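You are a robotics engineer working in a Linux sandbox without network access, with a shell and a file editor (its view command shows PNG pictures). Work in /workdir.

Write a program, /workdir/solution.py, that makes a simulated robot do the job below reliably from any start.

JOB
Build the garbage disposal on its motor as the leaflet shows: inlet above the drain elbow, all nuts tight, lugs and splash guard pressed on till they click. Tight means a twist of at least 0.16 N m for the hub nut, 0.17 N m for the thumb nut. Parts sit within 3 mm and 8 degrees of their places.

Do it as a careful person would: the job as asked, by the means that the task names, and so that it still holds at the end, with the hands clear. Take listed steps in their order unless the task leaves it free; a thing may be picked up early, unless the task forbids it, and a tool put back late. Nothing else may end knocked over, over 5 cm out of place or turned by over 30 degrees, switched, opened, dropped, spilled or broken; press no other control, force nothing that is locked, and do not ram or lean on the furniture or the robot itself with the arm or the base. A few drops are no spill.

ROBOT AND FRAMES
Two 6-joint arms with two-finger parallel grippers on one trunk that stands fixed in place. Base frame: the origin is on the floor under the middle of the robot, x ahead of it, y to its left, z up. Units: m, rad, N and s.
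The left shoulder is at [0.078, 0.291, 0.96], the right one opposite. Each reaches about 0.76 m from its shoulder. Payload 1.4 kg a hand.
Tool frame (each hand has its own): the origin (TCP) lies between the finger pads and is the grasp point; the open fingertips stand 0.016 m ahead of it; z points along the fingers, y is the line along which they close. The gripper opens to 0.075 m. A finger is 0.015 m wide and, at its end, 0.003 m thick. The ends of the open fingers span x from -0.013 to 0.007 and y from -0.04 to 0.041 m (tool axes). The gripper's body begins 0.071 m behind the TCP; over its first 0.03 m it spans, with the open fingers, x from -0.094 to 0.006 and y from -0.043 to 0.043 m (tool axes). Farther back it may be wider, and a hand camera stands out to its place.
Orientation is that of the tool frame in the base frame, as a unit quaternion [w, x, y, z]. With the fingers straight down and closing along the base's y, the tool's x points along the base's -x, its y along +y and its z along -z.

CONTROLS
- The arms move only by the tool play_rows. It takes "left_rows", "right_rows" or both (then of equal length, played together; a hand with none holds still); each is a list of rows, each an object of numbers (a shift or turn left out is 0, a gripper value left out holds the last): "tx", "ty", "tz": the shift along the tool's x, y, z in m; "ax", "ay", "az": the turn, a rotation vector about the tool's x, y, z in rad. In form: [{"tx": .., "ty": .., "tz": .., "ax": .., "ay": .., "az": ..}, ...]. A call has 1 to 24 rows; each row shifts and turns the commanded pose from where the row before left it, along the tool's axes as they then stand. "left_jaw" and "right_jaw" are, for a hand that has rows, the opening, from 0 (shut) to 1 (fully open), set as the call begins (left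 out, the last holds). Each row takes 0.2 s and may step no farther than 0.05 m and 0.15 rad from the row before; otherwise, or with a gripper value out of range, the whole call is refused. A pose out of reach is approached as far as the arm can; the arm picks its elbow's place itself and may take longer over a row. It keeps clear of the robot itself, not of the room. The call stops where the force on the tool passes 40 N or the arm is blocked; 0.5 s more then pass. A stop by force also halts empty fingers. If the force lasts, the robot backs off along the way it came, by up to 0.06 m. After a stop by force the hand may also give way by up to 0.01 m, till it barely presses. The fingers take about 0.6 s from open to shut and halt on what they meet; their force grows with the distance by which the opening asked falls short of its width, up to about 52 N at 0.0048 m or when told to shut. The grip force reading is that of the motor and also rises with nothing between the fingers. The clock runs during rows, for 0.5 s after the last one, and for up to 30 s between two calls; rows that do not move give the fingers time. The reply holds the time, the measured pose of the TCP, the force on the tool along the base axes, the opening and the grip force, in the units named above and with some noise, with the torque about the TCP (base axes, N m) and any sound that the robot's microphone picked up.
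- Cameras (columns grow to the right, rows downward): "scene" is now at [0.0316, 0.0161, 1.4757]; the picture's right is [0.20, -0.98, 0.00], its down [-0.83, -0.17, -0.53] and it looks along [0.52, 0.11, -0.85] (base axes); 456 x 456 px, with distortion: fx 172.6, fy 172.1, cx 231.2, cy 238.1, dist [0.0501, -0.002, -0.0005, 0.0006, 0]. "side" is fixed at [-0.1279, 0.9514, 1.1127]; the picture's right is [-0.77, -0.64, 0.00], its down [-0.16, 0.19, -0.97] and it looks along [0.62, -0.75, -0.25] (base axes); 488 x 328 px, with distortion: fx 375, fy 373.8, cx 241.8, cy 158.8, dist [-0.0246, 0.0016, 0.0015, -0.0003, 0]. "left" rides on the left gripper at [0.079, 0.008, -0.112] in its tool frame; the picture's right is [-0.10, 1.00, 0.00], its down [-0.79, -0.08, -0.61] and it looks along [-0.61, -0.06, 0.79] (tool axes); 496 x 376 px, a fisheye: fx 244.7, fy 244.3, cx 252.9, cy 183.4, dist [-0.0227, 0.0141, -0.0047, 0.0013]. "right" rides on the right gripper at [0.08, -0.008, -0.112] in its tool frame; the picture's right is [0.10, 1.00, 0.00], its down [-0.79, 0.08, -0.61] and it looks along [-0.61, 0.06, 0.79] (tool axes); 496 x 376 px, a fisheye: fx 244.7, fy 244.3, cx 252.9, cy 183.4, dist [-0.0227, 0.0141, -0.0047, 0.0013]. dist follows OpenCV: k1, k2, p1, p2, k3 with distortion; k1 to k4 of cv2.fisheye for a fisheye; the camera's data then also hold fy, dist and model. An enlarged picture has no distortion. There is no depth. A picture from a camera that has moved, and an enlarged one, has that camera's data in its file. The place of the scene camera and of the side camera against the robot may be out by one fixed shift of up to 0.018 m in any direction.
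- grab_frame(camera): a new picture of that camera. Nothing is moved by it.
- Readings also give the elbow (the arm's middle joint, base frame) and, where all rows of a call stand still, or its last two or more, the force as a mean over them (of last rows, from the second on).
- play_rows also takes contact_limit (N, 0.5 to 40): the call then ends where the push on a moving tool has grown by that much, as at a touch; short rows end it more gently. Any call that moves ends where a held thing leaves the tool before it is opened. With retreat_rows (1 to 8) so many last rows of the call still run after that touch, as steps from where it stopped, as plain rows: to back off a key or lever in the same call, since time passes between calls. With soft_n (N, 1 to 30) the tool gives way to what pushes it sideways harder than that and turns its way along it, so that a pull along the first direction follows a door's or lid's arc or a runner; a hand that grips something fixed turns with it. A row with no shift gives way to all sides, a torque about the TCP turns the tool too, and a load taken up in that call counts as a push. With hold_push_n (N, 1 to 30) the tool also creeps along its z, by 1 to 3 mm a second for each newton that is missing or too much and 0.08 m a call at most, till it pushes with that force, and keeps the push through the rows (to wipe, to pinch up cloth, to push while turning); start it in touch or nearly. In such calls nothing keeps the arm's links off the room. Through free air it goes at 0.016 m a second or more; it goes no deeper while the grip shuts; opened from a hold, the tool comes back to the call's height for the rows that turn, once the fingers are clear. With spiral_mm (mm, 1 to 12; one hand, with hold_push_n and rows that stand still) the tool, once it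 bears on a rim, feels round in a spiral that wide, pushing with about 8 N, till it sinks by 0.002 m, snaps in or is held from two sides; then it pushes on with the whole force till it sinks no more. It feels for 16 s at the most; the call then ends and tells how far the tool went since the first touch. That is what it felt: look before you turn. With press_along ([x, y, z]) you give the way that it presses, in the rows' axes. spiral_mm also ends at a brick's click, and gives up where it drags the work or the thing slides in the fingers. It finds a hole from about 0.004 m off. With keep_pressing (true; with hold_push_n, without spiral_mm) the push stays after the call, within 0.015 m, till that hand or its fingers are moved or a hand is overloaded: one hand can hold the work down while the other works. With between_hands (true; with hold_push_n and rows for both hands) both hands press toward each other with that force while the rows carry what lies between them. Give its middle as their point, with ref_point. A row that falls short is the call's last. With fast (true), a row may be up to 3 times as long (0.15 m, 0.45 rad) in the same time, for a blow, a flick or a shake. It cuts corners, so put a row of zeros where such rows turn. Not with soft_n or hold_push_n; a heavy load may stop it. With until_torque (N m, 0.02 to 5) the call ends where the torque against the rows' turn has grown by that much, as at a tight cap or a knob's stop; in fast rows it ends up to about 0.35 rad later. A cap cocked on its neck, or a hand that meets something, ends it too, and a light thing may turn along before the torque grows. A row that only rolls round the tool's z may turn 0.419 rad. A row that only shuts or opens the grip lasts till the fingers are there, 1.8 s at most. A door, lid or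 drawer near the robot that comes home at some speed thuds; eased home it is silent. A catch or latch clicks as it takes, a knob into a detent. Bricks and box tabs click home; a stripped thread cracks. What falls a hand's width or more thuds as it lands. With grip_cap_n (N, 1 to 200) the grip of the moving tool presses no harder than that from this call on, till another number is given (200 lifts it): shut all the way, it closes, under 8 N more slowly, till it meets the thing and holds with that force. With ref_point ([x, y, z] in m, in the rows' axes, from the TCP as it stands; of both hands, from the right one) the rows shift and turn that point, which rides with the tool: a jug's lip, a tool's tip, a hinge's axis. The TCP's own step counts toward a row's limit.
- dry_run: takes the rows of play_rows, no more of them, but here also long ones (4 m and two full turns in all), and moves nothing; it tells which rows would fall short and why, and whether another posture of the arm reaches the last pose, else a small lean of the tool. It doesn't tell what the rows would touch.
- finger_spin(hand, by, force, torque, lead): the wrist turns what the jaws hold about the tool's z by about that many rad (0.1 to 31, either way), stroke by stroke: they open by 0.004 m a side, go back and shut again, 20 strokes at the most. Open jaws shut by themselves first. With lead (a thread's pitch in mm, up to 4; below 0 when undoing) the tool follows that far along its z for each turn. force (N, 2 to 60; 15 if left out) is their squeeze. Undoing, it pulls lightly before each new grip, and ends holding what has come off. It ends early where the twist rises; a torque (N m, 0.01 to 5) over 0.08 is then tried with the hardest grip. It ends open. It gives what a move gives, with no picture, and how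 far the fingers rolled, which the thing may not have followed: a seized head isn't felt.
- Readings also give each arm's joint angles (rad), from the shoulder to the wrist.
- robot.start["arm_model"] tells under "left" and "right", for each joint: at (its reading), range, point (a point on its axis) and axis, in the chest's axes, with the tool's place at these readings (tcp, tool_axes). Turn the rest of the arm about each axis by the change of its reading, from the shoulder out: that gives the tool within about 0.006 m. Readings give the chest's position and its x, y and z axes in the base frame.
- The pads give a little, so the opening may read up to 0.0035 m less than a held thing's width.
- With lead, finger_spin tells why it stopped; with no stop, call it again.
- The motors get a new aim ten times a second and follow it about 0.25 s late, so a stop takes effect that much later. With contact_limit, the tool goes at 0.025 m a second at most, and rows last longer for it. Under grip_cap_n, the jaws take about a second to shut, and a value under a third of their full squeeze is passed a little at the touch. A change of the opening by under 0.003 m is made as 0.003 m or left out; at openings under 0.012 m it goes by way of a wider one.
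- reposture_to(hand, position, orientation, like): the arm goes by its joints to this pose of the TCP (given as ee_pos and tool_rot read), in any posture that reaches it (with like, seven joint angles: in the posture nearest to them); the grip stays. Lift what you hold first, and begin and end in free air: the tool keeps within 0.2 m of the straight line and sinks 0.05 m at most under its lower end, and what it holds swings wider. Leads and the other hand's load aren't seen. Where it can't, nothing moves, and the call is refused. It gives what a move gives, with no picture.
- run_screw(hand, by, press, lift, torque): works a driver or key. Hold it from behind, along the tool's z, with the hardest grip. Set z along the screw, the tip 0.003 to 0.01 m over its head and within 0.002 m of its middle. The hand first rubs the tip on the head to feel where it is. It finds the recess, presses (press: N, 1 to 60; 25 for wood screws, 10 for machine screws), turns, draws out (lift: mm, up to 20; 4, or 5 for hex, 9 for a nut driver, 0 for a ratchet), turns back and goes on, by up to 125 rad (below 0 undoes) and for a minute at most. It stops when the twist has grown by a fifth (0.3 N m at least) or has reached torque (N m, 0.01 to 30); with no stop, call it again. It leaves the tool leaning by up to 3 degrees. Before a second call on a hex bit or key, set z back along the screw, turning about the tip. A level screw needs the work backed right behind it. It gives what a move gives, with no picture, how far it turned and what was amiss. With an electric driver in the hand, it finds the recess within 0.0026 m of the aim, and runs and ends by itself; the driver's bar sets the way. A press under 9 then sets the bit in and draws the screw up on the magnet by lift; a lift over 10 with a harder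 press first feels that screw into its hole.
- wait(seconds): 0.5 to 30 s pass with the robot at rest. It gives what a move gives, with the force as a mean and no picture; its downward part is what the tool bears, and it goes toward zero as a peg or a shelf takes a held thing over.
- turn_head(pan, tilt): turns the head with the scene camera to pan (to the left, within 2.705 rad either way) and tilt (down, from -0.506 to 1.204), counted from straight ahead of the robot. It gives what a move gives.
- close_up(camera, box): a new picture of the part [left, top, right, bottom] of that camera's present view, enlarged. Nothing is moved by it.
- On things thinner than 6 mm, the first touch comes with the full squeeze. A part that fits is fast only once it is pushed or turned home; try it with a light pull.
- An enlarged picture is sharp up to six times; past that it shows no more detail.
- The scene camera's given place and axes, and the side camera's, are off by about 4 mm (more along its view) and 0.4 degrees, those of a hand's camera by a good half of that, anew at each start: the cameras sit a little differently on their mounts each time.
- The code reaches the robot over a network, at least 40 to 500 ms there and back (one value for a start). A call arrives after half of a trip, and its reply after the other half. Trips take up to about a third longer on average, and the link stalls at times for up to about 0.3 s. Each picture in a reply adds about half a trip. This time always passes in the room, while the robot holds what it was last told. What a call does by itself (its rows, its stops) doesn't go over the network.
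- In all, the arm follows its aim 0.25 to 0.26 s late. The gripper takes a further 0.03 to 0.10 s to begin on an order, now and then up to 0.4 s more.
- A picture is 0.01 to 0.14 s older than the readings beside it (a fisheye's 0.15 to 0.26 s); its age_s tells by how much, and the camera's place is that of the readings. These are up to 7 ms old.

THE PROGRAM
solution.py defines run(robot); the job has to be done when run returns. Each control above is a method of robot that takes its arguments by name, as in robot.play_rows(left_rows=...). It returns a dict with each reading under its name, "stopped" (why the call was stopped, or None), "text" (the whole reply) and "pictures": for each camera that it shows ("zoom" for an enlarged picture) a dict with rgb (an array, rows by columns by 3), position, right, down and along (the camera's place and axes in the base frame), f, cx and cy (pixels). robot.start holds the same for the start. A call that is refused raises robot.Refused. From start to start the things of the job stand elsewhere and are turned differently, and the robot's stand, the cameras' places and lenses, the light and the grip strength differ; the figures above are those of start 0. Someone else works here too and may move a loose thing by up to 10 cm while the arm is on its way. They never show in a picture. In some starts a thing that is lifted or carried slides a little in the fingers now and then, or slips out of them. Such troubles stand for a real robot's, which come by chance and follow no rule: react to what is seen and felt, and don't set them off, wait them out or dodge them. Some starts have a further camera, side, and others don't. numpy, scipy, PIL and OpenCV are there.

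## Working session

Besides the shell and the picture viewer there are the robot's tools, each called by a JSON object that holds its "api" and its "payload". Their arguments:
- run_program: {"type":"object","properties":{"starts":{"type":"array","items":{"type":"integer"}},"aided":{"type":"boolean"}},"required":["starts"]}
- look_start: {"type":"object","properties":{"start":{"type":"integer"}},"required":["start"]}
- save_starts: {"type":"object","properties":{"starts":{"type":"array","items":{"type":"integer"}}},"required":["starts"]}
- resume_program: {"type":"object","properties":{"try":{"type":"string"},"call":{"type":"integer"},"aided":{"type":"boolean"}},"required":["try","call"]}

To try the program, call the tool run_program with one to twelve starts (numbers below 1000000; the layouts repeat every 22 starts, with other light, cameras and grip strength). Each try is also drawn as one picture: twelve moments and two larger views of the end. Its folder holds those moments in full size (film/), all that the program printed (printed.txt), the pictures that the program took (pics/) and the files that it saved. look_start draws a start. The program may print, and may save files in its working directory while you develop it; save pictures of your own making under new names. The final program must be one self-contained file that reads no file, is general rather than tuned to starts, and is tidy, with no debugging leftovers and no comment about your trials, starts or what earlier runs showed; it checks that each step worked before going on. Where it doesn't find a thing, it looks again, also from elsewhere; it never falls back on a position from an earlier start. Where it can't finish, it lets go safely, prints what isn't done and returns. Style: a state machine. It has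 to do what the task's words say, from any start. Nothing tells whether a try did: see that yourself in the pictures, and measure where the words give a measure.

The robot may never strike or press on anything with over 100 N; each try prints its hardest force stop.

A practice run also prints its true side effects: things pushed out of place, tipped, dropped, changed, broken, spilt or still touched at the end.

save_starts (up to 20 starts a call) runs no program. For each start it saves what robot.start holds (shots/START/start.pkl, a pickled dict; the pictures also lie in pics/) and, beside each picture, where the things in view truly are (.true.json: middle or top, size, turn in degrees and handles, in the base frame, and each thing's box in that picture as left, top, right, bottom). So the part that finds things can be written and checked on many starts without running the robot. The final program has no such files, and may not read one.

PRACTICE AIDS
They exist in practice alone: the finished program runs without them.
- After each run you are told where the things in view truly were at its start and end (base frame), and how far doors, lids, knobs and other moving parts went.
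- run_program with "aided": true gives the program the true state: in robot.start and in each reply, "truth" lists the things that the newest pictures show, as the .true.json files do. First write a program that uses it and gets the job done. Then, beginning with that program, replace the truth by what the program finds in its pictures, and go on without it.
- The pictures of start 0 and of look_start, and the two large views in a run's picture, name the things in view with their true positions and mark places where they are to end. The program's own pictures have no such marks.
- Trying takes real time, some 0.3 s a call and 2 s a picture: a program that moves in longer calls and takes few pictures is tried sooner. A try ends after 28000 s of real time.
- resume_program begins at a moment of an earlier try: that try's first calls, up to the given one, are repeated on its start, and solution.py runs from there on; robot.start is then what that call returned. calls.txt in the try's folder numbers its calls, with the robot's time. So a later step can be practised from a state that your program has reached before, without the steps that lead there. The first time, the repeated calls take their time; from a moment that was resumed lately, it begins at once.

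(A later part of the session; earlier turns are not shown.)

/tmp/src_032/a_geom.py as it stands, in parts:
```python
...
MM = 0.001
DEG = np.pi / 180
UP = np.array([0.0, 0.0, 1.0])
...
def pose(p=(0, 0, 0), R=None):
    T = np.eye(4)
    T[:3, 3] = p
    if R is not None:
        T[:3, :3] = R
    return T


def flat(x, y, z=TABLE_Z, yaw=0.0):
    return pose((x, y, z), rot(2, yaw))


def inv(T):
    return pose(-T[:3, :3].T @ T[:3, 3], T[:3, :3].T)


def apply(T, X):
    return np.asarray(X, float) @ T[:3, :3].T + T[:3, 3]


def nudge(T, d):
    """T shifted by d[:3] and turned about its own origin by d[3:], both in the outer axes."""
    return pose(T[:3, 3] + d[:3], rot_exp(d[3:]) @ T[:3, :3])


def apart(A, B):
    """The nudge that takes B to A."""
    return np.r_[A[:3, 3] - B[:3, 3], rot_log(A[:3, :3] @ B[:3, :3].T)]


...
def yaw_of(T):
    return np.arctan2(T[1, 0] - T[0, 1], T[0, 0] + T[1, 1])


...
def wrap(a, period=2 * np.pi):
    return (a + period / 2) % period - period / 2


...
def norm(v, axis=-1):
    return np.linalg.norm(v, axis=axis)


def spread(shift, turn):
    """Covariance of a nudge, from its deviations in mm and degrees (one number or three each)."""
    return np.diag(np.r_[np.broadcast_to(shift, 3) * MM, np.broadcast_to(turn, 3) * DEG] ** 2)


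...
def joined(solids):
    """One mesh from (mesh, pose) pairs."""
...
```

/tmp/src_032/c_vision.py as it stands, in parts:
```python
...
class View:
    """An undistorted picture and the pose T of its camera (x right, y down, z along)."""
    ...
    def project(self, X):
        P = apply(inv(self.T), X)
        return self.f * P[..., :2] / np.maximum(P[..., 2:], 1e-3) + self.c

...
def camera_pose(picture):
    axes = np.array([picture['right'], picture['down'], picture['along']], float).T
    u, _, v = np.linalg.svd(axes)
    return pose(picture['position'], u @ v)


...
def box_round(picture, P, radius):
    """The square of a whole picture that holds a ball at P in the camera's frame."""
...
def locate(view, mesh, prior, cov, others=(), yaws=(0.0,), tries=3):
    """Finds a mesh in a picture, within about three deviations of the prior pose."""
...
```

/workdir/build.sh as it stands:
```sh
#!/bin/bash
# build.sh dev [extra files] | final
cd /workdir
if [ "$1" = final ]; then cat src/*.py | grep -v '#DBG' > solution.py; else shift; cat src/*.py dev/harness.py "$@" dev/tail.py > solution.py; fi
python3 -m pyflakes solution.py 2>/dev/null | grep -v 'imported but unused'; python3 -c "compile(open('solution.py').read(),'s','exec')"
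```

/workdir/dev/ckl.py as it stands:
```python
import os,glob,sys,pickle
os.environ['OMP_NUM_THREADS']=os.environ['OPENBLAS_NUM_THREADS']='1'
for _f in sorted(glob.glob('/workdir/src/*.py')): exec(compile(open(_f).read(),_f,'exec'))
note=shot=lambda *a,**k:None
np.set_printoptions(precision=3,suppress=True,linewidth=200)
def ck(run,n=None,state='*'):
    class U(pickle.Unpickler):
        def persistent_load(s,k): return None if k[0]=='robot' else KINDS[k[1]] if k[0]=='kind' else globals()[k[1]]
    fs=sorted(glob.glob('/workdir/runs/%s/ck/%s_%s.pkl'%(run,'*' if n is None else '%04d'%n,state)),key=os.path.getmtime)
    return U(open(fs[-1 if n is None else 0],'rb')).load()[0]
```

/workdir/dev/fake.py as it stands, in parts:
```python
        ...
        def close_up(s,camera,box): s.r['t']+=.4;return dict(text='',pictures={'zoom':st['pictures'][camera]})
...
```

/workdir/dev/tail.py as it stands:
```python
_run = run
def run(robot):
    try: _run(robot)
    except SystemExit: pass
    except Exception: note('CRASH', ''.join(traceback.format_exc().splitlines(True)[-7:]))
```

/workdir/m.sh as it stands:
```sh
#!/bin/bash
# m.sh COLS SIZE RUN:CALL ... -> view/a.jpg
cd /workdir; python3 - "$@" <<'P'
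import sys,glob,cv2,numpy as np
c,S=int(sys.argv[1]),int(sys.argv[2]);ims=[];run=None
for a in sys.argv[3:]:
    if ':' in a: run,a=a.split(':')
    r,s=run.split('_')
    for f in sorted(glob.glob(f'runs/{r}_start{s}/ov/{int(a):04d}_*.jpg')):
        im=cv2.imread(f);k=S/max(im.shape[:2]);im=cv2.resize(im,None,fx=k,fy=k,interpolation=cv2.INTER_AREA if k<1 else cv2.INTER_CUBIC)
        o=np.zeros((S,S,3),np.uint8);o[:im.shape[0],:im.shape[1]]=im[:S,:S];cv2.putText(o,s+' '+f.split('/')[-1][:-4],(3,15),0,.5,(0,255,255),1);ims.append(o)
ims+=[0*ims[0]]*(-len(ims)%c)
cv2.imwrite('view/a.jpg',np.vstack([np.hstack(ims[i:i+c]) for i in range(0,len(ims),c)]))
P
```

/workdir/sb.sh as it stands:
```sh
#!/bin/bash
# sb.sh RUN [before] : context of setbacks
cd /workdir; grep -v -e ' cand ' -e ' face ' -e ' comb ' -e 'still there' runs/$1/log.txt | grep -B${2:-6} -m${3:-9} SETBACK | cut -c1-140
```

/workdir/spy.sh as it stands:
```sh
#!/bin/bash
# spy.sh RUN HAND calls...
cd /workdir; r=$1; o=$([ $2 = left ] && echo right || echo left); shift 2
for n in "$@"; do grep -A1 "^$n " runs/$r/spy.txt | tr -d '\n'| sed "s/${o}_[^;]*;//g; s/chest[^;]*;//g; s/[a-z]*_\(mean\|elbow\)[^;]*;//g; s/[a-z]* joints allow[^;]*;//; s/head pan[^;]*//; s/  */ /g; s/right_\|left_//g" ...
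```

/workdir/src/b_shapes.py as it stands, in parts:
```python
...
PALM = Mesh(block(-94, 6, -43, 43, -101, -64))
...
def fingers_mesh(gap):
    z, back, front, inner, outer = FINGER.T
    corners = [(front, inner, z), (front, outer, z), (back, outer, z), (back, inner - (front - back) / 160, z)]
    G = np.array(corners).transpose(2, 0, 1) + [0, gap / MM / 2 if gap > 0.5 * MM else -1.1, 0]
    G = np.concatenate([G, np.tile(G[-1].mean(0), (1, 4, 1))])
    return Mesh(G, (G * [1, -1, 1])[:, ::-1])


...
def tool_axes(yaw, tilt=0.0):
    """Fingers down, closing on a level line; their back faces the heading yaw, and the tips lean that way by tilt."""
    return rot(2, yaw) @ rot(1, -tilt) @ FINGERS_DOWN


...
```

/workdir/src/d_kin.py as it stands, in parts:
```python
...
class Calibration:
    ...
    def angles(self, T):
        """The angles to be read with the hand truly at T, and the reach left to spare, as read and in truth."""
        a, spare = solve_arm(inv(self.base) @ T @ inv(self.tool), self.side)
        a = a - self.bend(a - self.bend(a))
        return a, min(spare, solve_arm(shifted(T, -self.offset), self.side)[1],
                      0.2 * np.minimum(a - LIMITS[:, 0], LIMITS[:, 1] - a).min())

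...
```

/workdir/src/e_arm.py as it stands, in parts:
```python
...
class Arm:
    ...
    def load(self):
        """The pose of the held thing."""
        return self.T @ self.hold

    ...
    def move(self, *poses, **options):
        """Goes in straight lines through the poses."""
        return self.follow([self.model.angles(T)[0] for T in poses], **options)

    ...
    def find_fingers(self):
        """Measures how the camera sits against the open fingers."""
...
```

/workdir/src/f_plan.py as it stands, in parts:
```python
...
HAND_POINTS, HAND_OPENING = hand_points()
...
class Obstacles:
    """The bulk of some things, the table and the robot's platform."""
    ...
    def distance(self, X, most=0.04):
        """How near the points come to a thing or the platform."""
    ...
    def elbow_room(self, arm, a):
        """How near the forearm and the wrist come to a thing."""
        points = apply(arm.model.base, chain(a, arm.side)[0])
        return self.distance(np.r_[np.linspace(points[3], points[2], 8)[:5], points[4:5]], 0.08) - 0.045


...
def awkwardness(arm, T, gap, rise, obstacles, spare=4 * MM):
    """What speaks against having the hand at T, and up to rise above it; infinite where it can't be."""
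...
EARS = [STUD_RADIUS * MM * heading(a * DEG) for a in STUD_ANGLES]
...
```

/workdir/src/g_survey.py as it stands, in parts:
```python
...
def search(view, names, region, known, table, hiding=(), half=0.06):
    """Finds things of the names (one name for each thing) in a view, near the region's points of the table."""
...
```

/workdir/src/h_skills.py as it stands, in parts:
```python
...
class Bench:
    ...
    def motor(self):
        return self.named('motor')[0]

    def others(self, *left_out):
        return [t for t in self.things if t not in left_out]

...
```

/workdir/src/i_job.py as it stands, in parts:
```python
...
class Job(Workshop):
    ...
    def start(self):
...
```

```bash
cd /workdir; ./sb.sh 039_start25 8 2 | cut -c1-190; sed -n 100,184p runs/039_start61/log.txt | grep -v "cand" | cut -c1-150
```

```text
188 289 == choose lug real 737 cpu 50
188 289 == plan lug real 737 cpu 50
188 289 plan lug 4.06 left 0 4.1 True
188 289 == fetch lug real 737 cpu 50
189 295 travel right 16 (145.9 -441.6 1001.9 y71 l176.5) [-0.9 3.8 -2.4 | 0.4 -0.0 0.0]
190 299 travel left 13 (435.7 505.2 792.0 y0 l180.0) [-0.5 2.2 -2.8 | 0.3 0.3 0.4]
191 299 self left 0.601 312 [0.2 1.9 2.0 | -0.1 -0.2 -0.2]
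192 299 sight lug 0.0854 558 [-0.5 10.0 0.5 | 0.3 -0.2 -0.1]
192 299 SETBACK the lug is not where it was
--
350 557 == plan hopper real 1352 cpu 74
350 557 plan hopper None None
350 557 == pull hopper real 1353 cpu 74
351 562 travel left 16 (672.0 356.2 791.6 y17 l130.0) [3.1 -0.3 -1.4 | 0.3 -0.2 0.3]
353 562 sight hopper 0.737 328 [-0.3 -0.9 0.5 | 0.4 0.0 0.2]
354 564    arrive [-1.3 0.5 1.5 | -0.3 -0.2 0.1]
355 566 at grasp [0.8 -0.5 3.2 | 0.0 -0.2 -0.3]
356 570 gap 0 [2.4 -0.6 4.7 | -0.0 -0.9 -0.3]
356 570 SETBACK the fingers missed the hopper
51 72 comb left [620.0 -220.0 740.0] 1.2 ['splash guard', 'stopper']
52 72 comb left [60.0 -760.0 740.0] 1.18 ['splash guard', 'stopper']
53 72 comb left [100.0 -600.0 740.0] 0.63 ['splash guard', 'stopper']
54 72 comb left [420.0 -540.0 740.0] 0.4 ['splash guard', 'stopper']
55 93 travel left 10 (307.6 130.6 1000.0 y-34 l159.9) [-3.0 1.6 -0.2 | 0.2 0.2 0.2]
56 93 self left 0.68 373 [0.1 0.1 -0.8 | -0.4 0.1 -0.2]
57 93 comb left [440.0 0.0 740.0] 22.1 ['splash guard', 'stopper']
58 93 comb left [300.0 -120.0 740.0] 15.9 ['splash guard', 'stopper']
59 93 comb left [560.0 140.0 740.0] 15.3 ['splash guard', 'stopper']
60 93 comb left [700.0 240.0 740.0] 6.45 ['splash guard', 'stopper']
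61 93 comb left [240.0 -240.0 740.0] 5.13 ['splash guard', 'stopper']
62 93 comb left [380.0 100.0 740.0] 2.73 ['splash guard', 'stopper']
63 93 comb left [420.0 -60.0 740.0] 1.85 ['splash guard', 'stopper']
64 93 comb left [600.0 0.0 740.0] 1.77 ['splash guard', 'stopper']
65 93 comb left [260.0 -40.0 740.0] 1.3 ['splash guard', 'stopper']
66 93 comb left [520.0 220.0 740.0] 0.941 ['splash guard', 'stopper']
67 93 comb left [800.0 240.0 740.0] 0.638 ['splash guard', 'stopper']
68 93 comb left [640.0 100.0 740.0] 0.321 ['splash guard', 'stopper']
69 93 comb left [600.0 240.0 740.0] 0.245 ['splash guard', 'stopper']
70 112 travel left 8 (235.0 347.1 998.8 y-87 l177.4) [-3.4 0.3 -1.7 | -0.4 0.4 0.2]
71 117 travel right 19 (557.4 -510.3 1000.0 y-92 l139.9) [3.8 -0.2 -0.5 | -0.2 -0.2 0.1]
72 117 self right 0.715 284 [0.1 0.4 0.2 | 0.4 -0.1 0.1]
73 117 comb right [620.0 -460.0 740.0] 43.3 ['splash guard', 'stopper']
74 117 comb right [560.0 -520.0 740.0] 2.61 ['splash guard', 'stopper']
75 117 comb right [740.0 -480.0 740.0] 2.26 ['splash guard', 'stopper']
76 126 travel right 19 (93.4 -486.2 1002.8 y-17 l177.4) [0.8 2.7 0.1 | 0.3 -0.3 -0.6]
77 130 travel left 14 (436.2 -87.4 1000.0 y-46 l139.9) [3.1 0.4 0.6 | 0.1 -0.1 0.2]
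78 130 self left 0.721 401 [-0.5 0.3 2.0 | 0.1 0.2 -0.1]
79 130 comb left [660.0 -320.0 740.0] 9.82 ['splash guard', 'stopper']
80 130 comb left [760.0 -80.0 740.0] 6.44 ['splash guard', 'stopper']
81 130 comb left [660.0 -180.0 740.0] 2.9 ['splash guard', 'stopper']
82 130 comb left [400.0 -660.0 740.0] 1.52 ['splash guard', 'stopper']
83 130 comb left [860.0 -140.0 740.0] 0.72 ['splash guard', 'stopper']
84 130 comb left [720.0 -360.0 740.0] 0.308 ['splash guard', 'stopper']
85 130 comb left [620.0 -140.0 740.0] 0.3 ['splash guard', 'stopper']
86 142 travel left 14 (235.1 347.1 998.8 y-89 l177.4) [-3.2 0.9 -1.2 | -0.4 0.4 -0.1]
87 144 travel right 5 (222.1 -552.4 1000.0 y-57 l159.9) [0.8 -2.2 -2.6 | -0.3 0.0 -0.1]
88 144 self right 0.791 572 [0.0 0.4 -0.6 | 0.6 -0.4 -0.0]
89 144 comb right [200.0 -800.0 740.0] 8.94 ['splash guard', 'stopper']
90 144 comb right [520.0 -520.0 740.0] 6.33 ['splash guard', 'stopper']
91 144 comb right [160.0 -880.0 740.0] 1.11 ['splash guard', 'stopper']
92 144 comb right [300.0 -720.0 740.0] 0.397 ['splash guard', 'stopper']
93 153 travel right 12 (589.2 -407.3 1000.0 y-46 l139.9) [1.9 -4.5 -0.7 | -0.4 -0.2 0.0]
95 153 comb right [820.0 -340.0 740.0] 7.78 ['splash guard', 'stopper']
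96 158 travel right 16 (94.1 -485.2 1001.7 y7 l177.3) [0.6 1.3 0.3 | 0.5 -0.3 -0.5]
97 162 travel left 11 (589.2 192.7 1000.0 y-11 l139.9) [2.5 -0.7 1.0 | -0.0 -0.1 -0.1]
98 162 self left 0.769 436 [-1.5 -1.3 1.7 | -0.0 -0.2 -0.0]
99 162 comb left [820.0 -80.0 740.0] 2.95 ['splash guard', 'stopper']
100 162 comb left [820.0 100.0 740.0] 1.8 ['splash guard', 'stopper']
101 162 comb left [640.0 -60.0 740.0] 1.2 ['splash guard', 'stopper']
102 162 comb left [780.0 240.0 740.0] 0.968 ['splash guard', 'stopper']
103 170 travel left 11 (235.0 346.1 998.9 y-87 l177.3) [-2.7 -0.1 -0.5 | -0.4 -0.0 0.2]
104 173 travel right 8 (139.7 -505.0 1000.0 y0 l180.0) [-0.7 -0.2 0.4 | -0.0 0.3 0.4]
105 173 self right 0.688 292 [0.2 -4.8 -1.1 | 0.5 -0.3 0.2]
106 173 comb right [100.0 -540.0 740.0] 4.03 ['stopper']
107 173 comb right [200.0 -340.0 740.0] 1.22 ['stopper']
108 173 comb right [0.0 -680.0 740.0] 0.984 ['stopper']
108 173 SETBACK the stopper cannot be found
```

```bash
cd /workdir; cat > /tmp/t.py <<'EOF'
exec(open('/workdir/dev/ckl.py').read())
exec(open('/workdir/dev/harness.py').read().split("KIND = ")[1].split("class _P")[0].join(["KIND = ",""]))
job=ck('039_start29',115,'move_aside'); tr=job.transfer
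d=pickle.load(open('/workdir/runs/039_start29/ov/0120_sighthubnut.pkl','rb'))
seen=d['items'][0]; turn=yaw_of(inv(tr.thing.T)@seen); seen=seen@flat(0,0,0,wrap(turn,60*DEG)-turn)
print([ (t['name'],t['centre'],t['yaw']) for t in d['truth']])
print(job.motor.T, tr.thing.T, seen)
G=seen@tr.grip.T
ob=Obstacles(job.others(tr.thing))
for dd in ([0,0,14+7.3,0,0,0],[1.7,-1.5,21,-1.1,-.7,-.8],[4.2,-4,19.8,-1.3,-1.3,-.8],[15.8,-12.3,14.7,-2.8,-4.2,-2.2],[17.6,-11.5,13.6,-2.5,-4.7,-2.2]):
    T=nudge(G,np.r_[np.array(dd[:3])*MM,np.array(dd[3:])*DEG])
    print(dd,'room',ob.distance(apply(T,HAND_POINTS+.037*HAND_OPENING)), 'elbow', ob.elbow_room(tr.arm,tr.arm.model.angles(T)[0]))
    for e in EARS:
        for z in (.165,.149,.14): print('   ',apply(inv(T)@job.motor.T,e+z*UP)*1e3,end='')
        print()
print(awkwardness(tr.arm,G,.037,.021,ob), tr.arm.model.angles(G))
EOF
python3 /tmp/t.py; ./spy.sh 039_start29 left 121 122 123 124 125 126 127 | cut -c1-250; ./m.sh 3 500 039_29:120 167
```

```text
[('disposal motor', [0.545, 0.139, 0.823], -90.0), ('shaft seal', [0.671, 0.159, 0.745], -37.0), ('turntable', [0.603, -0.062, 0.748], -72.0), ('grind ring', [0.393, 0.41, 0.756], -81.0), ('chamber gasket', [0.446, 0.658, 0.744], 38.0), ('disposal hopper', [0.678, 0.406, 0.782], -113.0), ('mounting ring', [0.621, -0.272, 0.748], -137.0), ('disposal stopper', [0.553, -0.168, 0.755], 88.0), ('swivel lug', [0.361, 0.22, 0.745], 60.0), ('swivel lug', [0.508, -0.288, 0.745], 91.0), ('hub nut', [0.418, 0.128, 0.746], 174.0), ('thumb nut', [0.371, 0.281, 0.754], -123.0), ('thumb nut', [0.36, 0.117, 0.754], -140.0), ('thumb nut', [0.329, -0.145, 0.754], 75.0), ('splash guard', [0.44, -0.214, 0.75], 98.0)]
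[[ 0.005  1.     0.     0.546]
 [-1.     0.005  0.     0.149]
 [ 0.     0.     1.     0.74 ]
 [ 0.     0.     0.     1.   ]] [[ 0.868 -0.496  0.     0.419]
 [ 0.496  0.868  0.     0.126]
 [ 0.     0.     1.     0.74 ]
 [ 0.     0.     0.     1.   ]] [[ 0.913 -0.408  0.005  0.419]
 [ 0.408  0.913  0.001  0.128]
 [-0.005  0.001  1.     0.741]
 [ 0.     0.     0.     1.   ]]
[0, 0, 21.3, 0, 0, 0] room 0.006697767963839822 elbow 0.035
    [-165.78   179.711  -25.604]    [-155.945  179.783  -12.984]    [-150.412  179.824   -5.885]
    [ -38.072  162.007 -125.029]    [ -28.237  162.079 -112.409]    [ -22.705  162.12  -105.31 ]
    [-113.629   30.696  -65.39 ]    [-103.793   30.769  -52.77 ]    [-98.261  30.81  -45.671]
[1.7, -1.5, 21, -1.1, -0.7, -0.8] room 0.006950131667471664 elbow 0.035
    [-162.552  180.761  -24.519]    [-152.436  180.778  -12.123]    [-146.745  180.787   -5.15 ]
    [ -37.355  160.788 -126.669]    [ -27.238  160.805 -114.273]    [ -21.547  160.815 -107.301]
    [-113.261   30.84   -64.543]    [-103.144   30.856  -52.147]    [-97.453  30.866 -45.175]
[4.2, -4, 19.8, -1.3, -1.3, -0.8] room 0.004579960007837891 elbow 0.035
    [-160.039  180.441  -25.187]    [-149.831  180.327  -12.867]    [-144.089  180.262   -5.937]
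    [ -35.703  160.485 -128.388]    [ -25.496  160.371 -116.068]    [ -19.754  160.307 -109.138]
    [-111.816   30.53   -66.53 ]    [-101.609   30.415  -54.21 ]    [-95.867  30.351 -47.28 ]
[15.8, -12.3, 14.7, -2.8, -4.2, -2.2] room -0.000496387754798433 elbow 0.035
    [-148.049  179.774  -28.013]    [-137.322  179.072  -16.162]    [-131.288  178.678   -9.496]
    [ -29.32   156.121 -136.879]    [ -18.593  155.42  -125.028]    [ -12.559  155.025 -118.362]
    [-107.989   28.58   -73.221]    [-97.262  27.879 -61.37 ]    [-91.228  27.484 -54.703]
[17.6, -11.5, 13.6, -2.5, -4.7, -2.2] room -0.0014668144467486766 elbow 0.035
    [-147.695  179.037  -27.681]    [-136.99   178.175  -15.821]    [-130.968  177.69    -9.15 ]
    [ -28.966  155.45  -136.562]    [ -18.261  154.588 -124.702]    [ -12.239  154.103 -118.031]
    [-108.553   27.938  -73.996]    [-97.848  27.076 -62.136]    [-91.827  26.591 -55.465]
4.56959804397425 (array([-0.283,  0.584,  0.563, -1.549, -0.519, -0.744]), np.float64(0.17342087256072178))
121 play_rows {'rows': 6, 'jaw': 0.49333333333333335} t: 186.7; ee_pos: [0.4152, 0.1391, 0.7782]; tool_rot: [0.253, 0.51, 0.797, -0.203]; force: [-5.2, 3.0, 4.4]; ft_torque: [-0.31, -0.62, 0.1]; finger_gap: 0.0366; finger_force: 0.0; joint angles: [0

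122 play_rows {'rows': 6, 'jaw': 0.49333333333333335} t: 188.7; ee_pos: [0.4157, 0.1385, 0.7781]; tool_rot: [0.253, 0.511, 0.794, -0.21]; force: [-9.4, 6.9, 9.2]; ft_torque: [-0.77, -1.51, 0.22]; finger_gap: 0.0363; finger_force: 0.0; joint angles: [

123 play_rows {'rows': 6, 'jaw': 0.49333333333333335} t: 190.7; ee_pos: [0.4167, 0.1377, 0.7777]; tool_rot: [0.255, 0.513, 0.793, -0.207]; force: [-7.9, 6.9, 10.6]; ft_torque: [-0.96, -1.61, 0.26]; finger_gap: 0.0363; finger_force: 0.2; joint angles:

124 play_rows {'rows': 6, 'jaw': 0.49333333333333335} t: 192.7; ee_pos: [0.4192, 0.1352, 0.7763]; tool_rot: [0.26, 0.514, 0.791, -0.206]; force: [-12.7, 7.7, 13.2]; ft_torque: [-0.99, -2.06, 0.18]; finger_gap: 0.0363; finger_force: 0.0; joint angles:

125 play_rows {'rows': 7} t: 194.8; ee_pos: [0.4311, 0.127, 0.7707]; tool_rot: [0.285, 0.524, 0.775, -0.206]; force: [-15.2, 7.8, 15.8]; ft_torque: [-1.05, -2.25, 0.19]; finger_gap: 0.0363; finger_force: 0.1; joint angles: [0.283, 0.571, 0.0, 2.105, 

126 play_rows {'rows': 6} t: 196.8; ee_pos: [0.4329, 0.1278, 0.7695]; tool_rot: [0.287, 0.526, 0.775, -0.202]; force: [-14.7, 7.5, 14.4]; ft_torque: [-1.04, -2.42, 0.17]; finger_gap: 0.0363; finger_force: 0.0; joint angles: [0.284, 0.572, 0.0, 2.105,

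127 play_rows {'rows': 7} t: 198.2; ee_pos: [0.4255, 0.1316, 0.7538]; tool_rot: [0.261, 0.509, 0.793, -0.208]; force: [0.6, 0.6, -1.0]; ft_torque: [-0.15, -0.07, -0.07]; finger_gap: 0.037; finger_force: 0.2; joint angles: [0.281, 0.618, 0.0, 2.094, -
```

View /workdir/view/a.jpg

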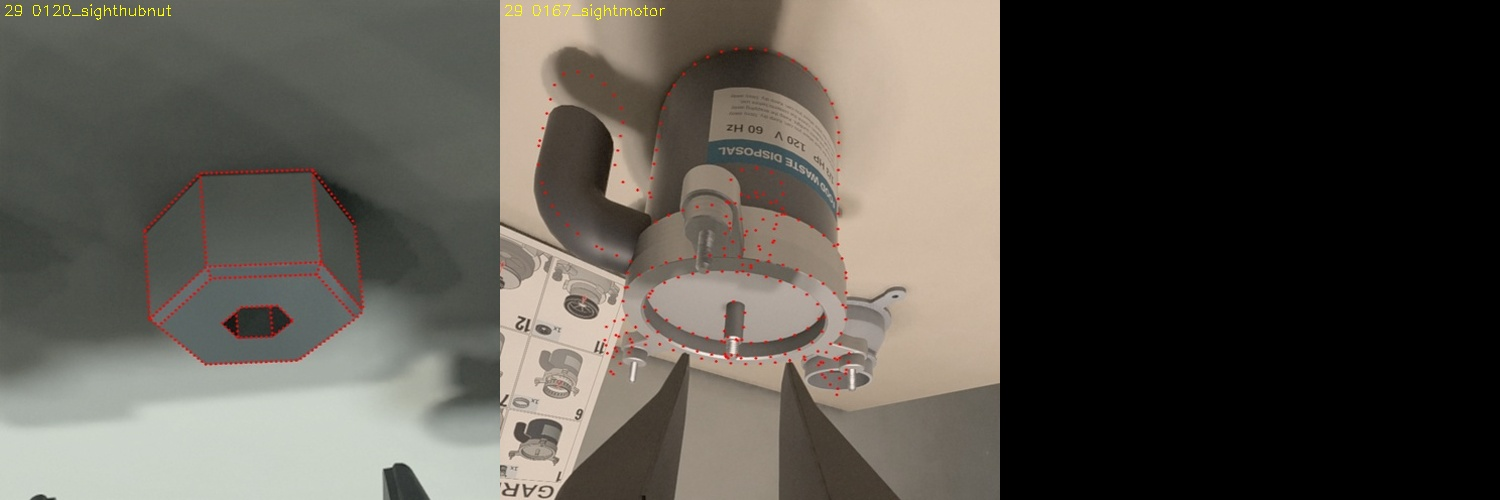

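```bash
cd /workdir; cat > dev/x_hand.py <<'EOF'
def hook(job, state):
    arm = job.arms[0]; robot = arm.robot
    lens = robot.start['pictures']['side']; eye = camera_pose(lens)
    arm.find_fingers()
    for n, (yaw, gap) in enumerate(((0.5, 0.036), (0.5, 0.075), (0.5 - np.pi / 2, 0.036))):
        arm.move(pose((0.25, 0.42, 1.06), tool_axes(yaw)), gap=gap, after=4)
        p = robot.close_up(camera='side', box=box_round(lens, apply(inv(eye), apply(arm.T, (-.02, 0, -.08))), 0.14))['pictures']['zoom']
        pickle.dump((p, arm.T, arm.gap), open('hand%d.pkl' % n, 'wb'))
    raise SystemExit
EOF
./build.sh dev dev/x_hand.py
```

```text
(no output)
```

{"api": "run_program", "payload": {"starts": [0], "aided": true}}

```text
start 0: the program ran to its end; ended at 13 s after 7 calls; force stops 0; side effects: none; picture: runs/040_start0/film.png
truly, at the start (base frame, m): disposal motor middle [0.571, 0.063, 0.823], turned -5.0 degrees; shaft seal middle [0.74, 0.196, 0.745], turned 79.0 degrees; turntable middle [0.643, -0.13, 0.748], turned -94.0 degrees; grind ring middle [0.398, 0.31, 0.756], turned -93.0 degrees; chamber gasket middle [0.389, 0.532, 0.744], turned 9.0 degrees; disposal hopper middle [0.709, 0.459, 0.782], turned 102.0 degrees; mounting ring middle [0.637, -0.305, 0.748], turned -105.0 degrees; disposal stopper middle [0.488, -0.331, 0.755], turned -65.0 degrees; swivel lug middle [0.409, 0.194, 0.745], turned -138.0 degrees; swivel lug middle [0.337, -0.058, 0.745], turned -13.0 degrees; hub nut middle [0.348, -0.183, 0.746], turned 44.0 degrees; thumb nut middle [0.362, -0.013, 0.754], turned -172.0 degrees; thumb nut middle [0.386, 0.093, 0.754], turned -165.0 degrees; thumb nut middle [0.359, 0.041, 0.754], turned 58.0 degrees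; splash guard middle [0.485, -0.174, 0.75], turned 101.0 degrees
truly, at the end (base frame, m): disposal motor middle [0.571, 0.063, 0.823], turned -5.0 degrees; shaft seal middle [0.74, 0.196, 0.745], turned 79.0 degrees; turntable middle [0.643, -0.13, 0.748], turned -94.0 degrees; grind ring middle [0.398, 0.31, 0.756], turned -93.0 degrees; chamber gasket middle [0.389, 0.532, 0.744], turned 9.0 degrees; disposal hopper middle [0.709, 0.459, 0.782], turned 102.0 degrees; mounting ring middle [0.637, -0.305, 0.748], turned -105.0 degrees; disposal stopper middle [0.488, -0.331, 0.755], turned -65.0 degrees; swivel lug middle [0.409, 0.194, 0.745], turned -138.0 degrees; swivel lug middle [0.337, -0.058, 0.745], turned -13.0 degrees; hub nut middle [0.348, -0.183, 0.746], turned 44.0 degrees; thumb nut middle [0.362, -0.013, 0.754], turned -172.0 degrees; thumb nut middle [0.386, 0.093, 0.754], turned -165.0 degrees; thumb nut middle [0.359, 0.041, 0.754], turned 58.0 degrees; splash guard middle [0.485, -0.174, 0.75], turned 101.0 degrees
```

```bash
cd /workdir; cat > /tmp/t.py <<'EOF'
exec(open('/workdir/dev/ckl.py').read())
ims=[]
for n in range(3):
    p,T,gap=pickle.load(open(f'/workdir/runs/040_start0/hand{n}.pkl','rb'))
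    v=View(p['rgb'],camera_pose(p),p['f'],p['cx'],p['cy'])
    m=joined([(fingers_mesh(gap),np.eye(4)),(PALM,np.eye(4))]); m.middle=np.array([-.02,0,-.03]); m.radius=.06
    fm=fingers_mesh(gap)
    fit=locate(v,fm,T,spread(12,3),[],np.array([0,-4,4])*DEG,6); print(fit.score,apart(fit.T,T), apply(inv(fit.T),v.T[:3,3]))
    im=(255*(v.rgb[...,::-1]/255.)**.55).astype(np.uint8); im=cv2.resize(im,None,fx=1.3,fy=1.3,interpolation=cv2.INTER_CUBIC)
    for u in v.project(apply(fit.T,HAND_POINTS+gap*HAND_OPENING)): cv2.circle(im,(int(u[0]*1.3),int(u[1]*1.3)),2,(0,0,255),-1)
    ims.append(im)
cv2.imwrite('/workdir/view/a.jpg',np.hstack(ims)); print(ims[0].shape)
EOF
python3 /tmp/t.py
```

```text
0.8152138374555753 [ 0.013 -0.014  0.002  0.002  0.049  0.01 ] [ 0.101  0.667 -0.035]
0.7788979900214844 [ 0.013 -0.014  0.009 -0.039  0.022 -0.004] [ 0.106  0.664 -0.065]
0.8001426779356134 [-0.007  0.01   0.007 -0.102 -0.036 -0.036] [ 0.625 -0.114 -0.133]
(425, 634, 3)
```

View /workdir/view/a.jpg

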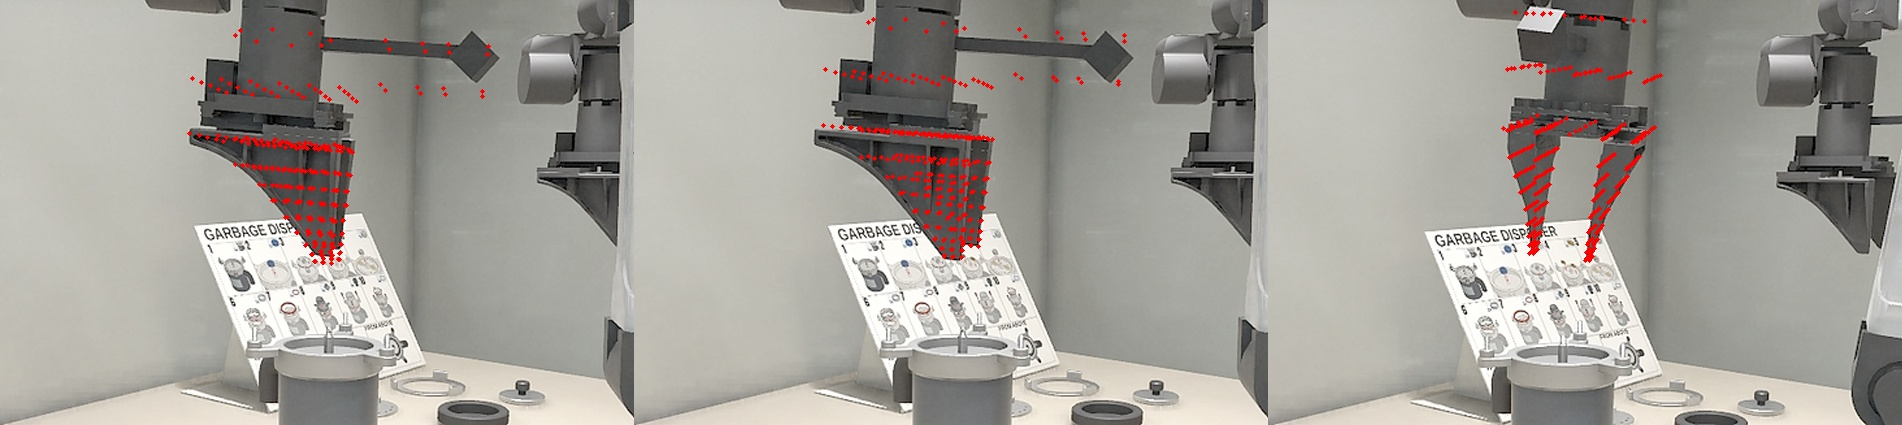

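```bash
cd /workdir; awk '$1>=236 && $1<=400' runs/039_start29/log.txt | grep -v -e ' cand ' -e 'still there' -e assembly -e ' miss ' -e arrive -e self | sed -n '1,200p' | grep -e "seal" -e sink -e gap -e SETBACK | grep -v "^[0-9]* [0-9]* ==" | cut -c1-110 | head -70; echo; for r in runs/03[259]_*; do echo -n "$r: "; awk '/== fetch seal/{f=1} /== fetch turntable/{f=0} f&&/ gap /{printf "gap %s ",$4} f&&/sink to/{printf "%s>%s ",$5,$8}' $r/log.txt; echo; done
```

```text
245 391 hold seal 0.639 583 1 [0.1 -0.0 -0.2 | -2.1 -0.0 -2.2]
246 394   sink to 26 [-0.6 -0.9 30.4 | -0.6 -0.6 -0.1] [-3.5 3.3 1.5]
247 396   sink to 14 [1.4 -1.1 25.2 | -0.4 -0.6 0.1] [-1.2 -0.2 5.3]
248 398   sink to 11 [1.8 -1.3 24.8 | -0.9 -1.1 -0.0] [-4.6 2.2 7.0]
250 400 hold seal 0.606 582 1 [-0.2 0.9 0.4 | -3.1 2.4 -1.9]
262 414 hold seal 0.6 599 2 [-0.1 0.0 0.2 | -2.2 -0.1 -2.0]
263 417   sink to 26 [0.9 -1.2 34.9 | -0.6 -0.5 -0.0] [-6.3 6.2 2.1]
264 419   sink to 23 [-0.2 -1.9 27.4 | -0.4 -0.4 0.0] [3.4 -2.0 3.1]
265 421   sink to 14 [1.5 -0.9 25.4 | -0.8 -0.6 0.0] [-6.2 4.4 4.2]
266 423   sink to 11 [2.2 -1.3 24.4 | -0.6 -1.1 -0.0] [-4.9 4.9 4.9]
268 425 hold seal 0.69 575 1 [0.5 0.2 -0.8 | -2.1 3.7 -0.6]
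282 441 hold seal 0.723 568 1 [-0.0 -0.0 0.1 | -1.5 -0.1 -1.3]
283 444   sink to 26 [-0.4 -0.1 29.2 | -0.2 -0.3 0.1] [0.3 0.1 1.5]
284 447   sink to 14 [0.1 -0.9 24.3 | -0.5 -0.6 0.1] [-1.3 2.1 5.3]
285 448   sink to 11 [0.9 -1.3 23.4 | -0.7 -1.2 0.1] [-6.5 6.0 5.4]
287 450 hold seal 0.726 575 1 [0.3 -0.4 -0.2 | -0.3 4.4 0.5]
301 466 hold seal 0.788 570 1 [1.3 0.5 -1.6 | -0.8 1.7 -0.3]
302 470   sink to 26 [-0.9 0.5 29.9 | -0.3 -0.2 0.0] [-0.6 -0.3 1.1]
303 472   sink to 14 [-0.2 0.7 24.7 | -0.6 -0.4 0.2] [-2.8 3.2 4.4]
304 474   sink to 11 [-0.3 0.2 24.4 | -0.8 -0.9 0.1] [-3.3 4.0 6.4]
306 476 hold seal 0.857 434 1 [-1.0 0.1 1.3 | -1.1 0.5 -0.6]
312 482 hold seal 0.858 442 1 [0.2 -0.6 -0.2 | -0.2 0.2 -0.3]
313 485   sink to 26 [1.1 -1.5 31.7 | -0.4 -0.3 0.0] [0.2 -0.4 2.3]
314 487   sink to 14 [2.1 -1.6 25.2 | -0.6 -0.7 0.2] [-2.7 2.3 6.0]
315 489   sink to 11 [2.1 -1.8 25.0 | -1.1 -1.4 0.2] [-3.0 2.5 5.6]
317 491 hold seal 0.848 447 1 [0.0 0.6 -0.2 | -2.5 1.1 -1.6]
317 491 SETBACK the seal does not go onto its seat
321 496 hold seal 0.871 453 1 [-0.1 0.0 0.2 | -1.9 -0.1 -1.2]
327 506 sight seal 0.785 679 [-1.0 -1.5 0.5 | -0.2 0.2 -2.8]
340 511 plan seal 1.27 left 15 1.3 True
343 524 sight seal 0.704 742 [0.2 0.3 1.5 | 0.0 0.0 -0.8]
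346 533 gap 0.0244 [-0.4 0.5 0.1 | 0.2 -0.2 -0.1]
348 534 hold seal 0.543 620 2 [2.6 0.2 -4.1 | -0.0 1.2 -1.0]
351 539 hold seal 0.538 623 2 [-0.1 -0.0 0.3 | -0.3 0.1 -0.9]
365 556 hold seal 0.597 593 2 [-0.1 -0.0 0.1 | -0.4 9.0 -1.1]
366 560   sink to 26 [2.1 -0.3 35.1 | -0.7 -0.6 -0.0] [-0.2 0.0 0.9]
367 562   sink to 23 [-0.4 0.2 24.9 | -0.3 -0.2 -0.0] [-1.4 2.4 -0.7]
368 564   sink to 14 [0.2 0.7 23.9 | -0.4 -0.6 0.1] [-0.6 0.7 3.7]
369 566   sink to 11 [-0.8 1.5 18.8 | -0.3 -0.2 -0.0] [0.2 1.3 2.5]
372 568 part seal 0.827 197 [-0.1 -0.1 17.0 | 6.9 8.8 -2.1]
380 587 part seal 0.787 212 [-0.5 0.3 1.4 | 2.0 0.7 2.0]
386 600 gap 0.0252 [-0.2 1.0 0.1 | -0.0 0.2 0.0]

runs/032_start1: gap 0.0244 26>26.9 -5>15.0 -8>11.1 gap 0.0245 26>35.3 23>29.4 -5>19.2 -8>16.2 gap 0.0257 26>29.0 -5>0.0 
runs/032_start14: gap 0.0241 26>25.5 -5>0.0 
runs/032_start15: gap 0.0239 26>27.2 -5>0.8 
runs/032_start3: gap 0.0234 26>27.6 -5>13.2 -8>1.2 
runs/035_start24: gap 0.0231 26>27.5 14>24.3 11>23.2 26>28.1 14>22.2 
runs/035_start28: gap 0.0255 26>28.7 14>17.3 
runs/035_start3: gap 0.0234 26>40.2 23>39.6 26>29.5 14>26.2 11>25.2 gap 0.0241 26>26.6 14>18.8 
runs/035_start39: 
runs/039_start25: gap 0.0249 26>27.9 14>21.2 
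runs/039_start29: gap 0.0241 26>30.4 14>25.2 11>24.8 26>34.9 23>27.4 14>25.4 11>24.4 26>29.2 14>24.3 11>23.4 26>29.9 14>24.7 11>24.4 26>31.7 14>25.2 11>25.0 gap 0.0244 26>35.1 23>24.9 14>23.9 11>18.8 
runs/039_start33: gap 0.0256 26>26.5 14>17.1 
runs/039_start61: gap 0.0255 26>28.8 14>17.5 
```

```bash
cd /workdir; cat > /tmp/t.py <<'EOF'
import glob,re,numpy as np
n=0
for f in sorted(glob.glob('/workdir/runs/03[259]_*/log.txt')):
    prev=None
    for l in open(f):
        m=re.search(r'arrive \[(\S+) (\S+) (\S+) ',l)
        if m:
            v=np.array(list(map(float,m.groups()))); n+=1
            if prev is not None and np.linalg.norm(v)>3.5 and np.linalg.norm(v-prev)<.45*np.linalg.norm(prev): print(f[14:26],l.split()[0],prev,v)
            prev=v
        else: prev=None
        m=re.search(r'at grasp \[(\S+) (\S+) (\S+) ',l)
        if m and np.linalg.norm(list(map(float,m.groups())))>3.5: print('   ',f[14:26],l.strip())
print(n)
EOF
python3 /tmp/t.py
```

```text
032_start1/l 113 [-0.9  0.6  3.6] [-0.8  0.4  3.9]
032_start1/l 114 [-0.8  0.4  3.9] [-0.8  0.4  3.4]
032_start15/ 335 [-1.9 -0.5 -9.1] [-1.9 -0.5 -9.1]
032_start15/ 336 [-1.9 -0.5 -9.1] [-2.1 -0.5 -8.9]
032_start15/ 337 [-2.1 -0.5 -8.9] [-2.4 -0.8 -7.9]
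    032_start15/ 387 737 at grasp [2.5 0.4 3.6 | -0.0 -0.6 0.1]
    032_start15/ 522 1056 at grasp [15.0 1.4 36.3 | 0.3 -4.8 0.1]
    032_start15/ 590 1160 at grasp [2.2 -0.4 3.1 | 0.0 -0.5 0.1]
    035_start24/ 147 230 at grasp [2.1 -0.8 5.2 | -0.2 -0.5 -0.0]
035_start24/ 252 [3.9 1.2 4.8] [4.3 1.4 3.9]
035_start24/ 253 [4.3 1.4 3.9] [4.  1.8 3.6]
035_start24/ 254 [4.  1.8 3.6] [4.1 1.2 3.2]
035_start24/ 412 [0.8 0.2 4.4] [1.6 1.4 3.6]
    035_start24/ 414 700 at grasp [-0.6 -0.1 -3.9 | -0.1 0.4 -0.1]
035_start24/ 423 [-2.9 -4.9 -6.8] [-2.6 -2.6 -6. ]
    035_start28/ 224 338 at grasp [1.4 -2.3 6.8 | -0.5 -0.4 0.0]
035_start28/ 639 [-2.9 -4.2 -4.9] [-1.6 -2.2 -3.1]
    035_start28/ 759 1298 at grasp [-0.9 1.9 -4.3 | 0.6 0.5 0.1]
039_start29/ 122 [ 0.2 -0.1  7.6] [ 0.7 -0.6  7.3]
039_start29/ 123 [ 0.7 -0.6  7.3] [ 1.7 -1.5  7. ]
    039_start29/ 125 195 at grasp [15.8 -12.3 14.7 | -2.8 -4.2 -2.2]
    039_start29/ 172 273 at grasp [8.9 10.1 23.4 | 3.2 -3.1 -0.0]
039_start29/ 174 [10.5 10.3 21.1] [11.1  9.4 19.8]
    039_start29/ 226 365 at grasp [1.4 0.4 4.1 | -0.1 -0.4 0.0]
    039_start29/ 595 997 at grasp [2.0 1.3 2.6 | -0.0 -0.1 -0.0]
039_start29/ 636 [-3.9 -1.4 -6.6] [-3.4  0.2 -5.9]
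    039_start33/ 310 522 at grasp [0.7 1.5 3.4 | 0.1 -0.1 0.1]
039_start33/ 345 [-2.  -4.4 -3.8] [-1.5 -4.  -3.9]
039_start33/ 346 [-1.5 -4.  -3.9] [-3.2 -2.6 -3.2]
    039_start33/ 620 1125 at grasp [1.6 0.8 4.1 | 0.1 -0.4 0.0]
    039_start61/ 317 549 at grasp [2.0 1.3 5.3 | 0.3 -0.4 -0.0]
518
```

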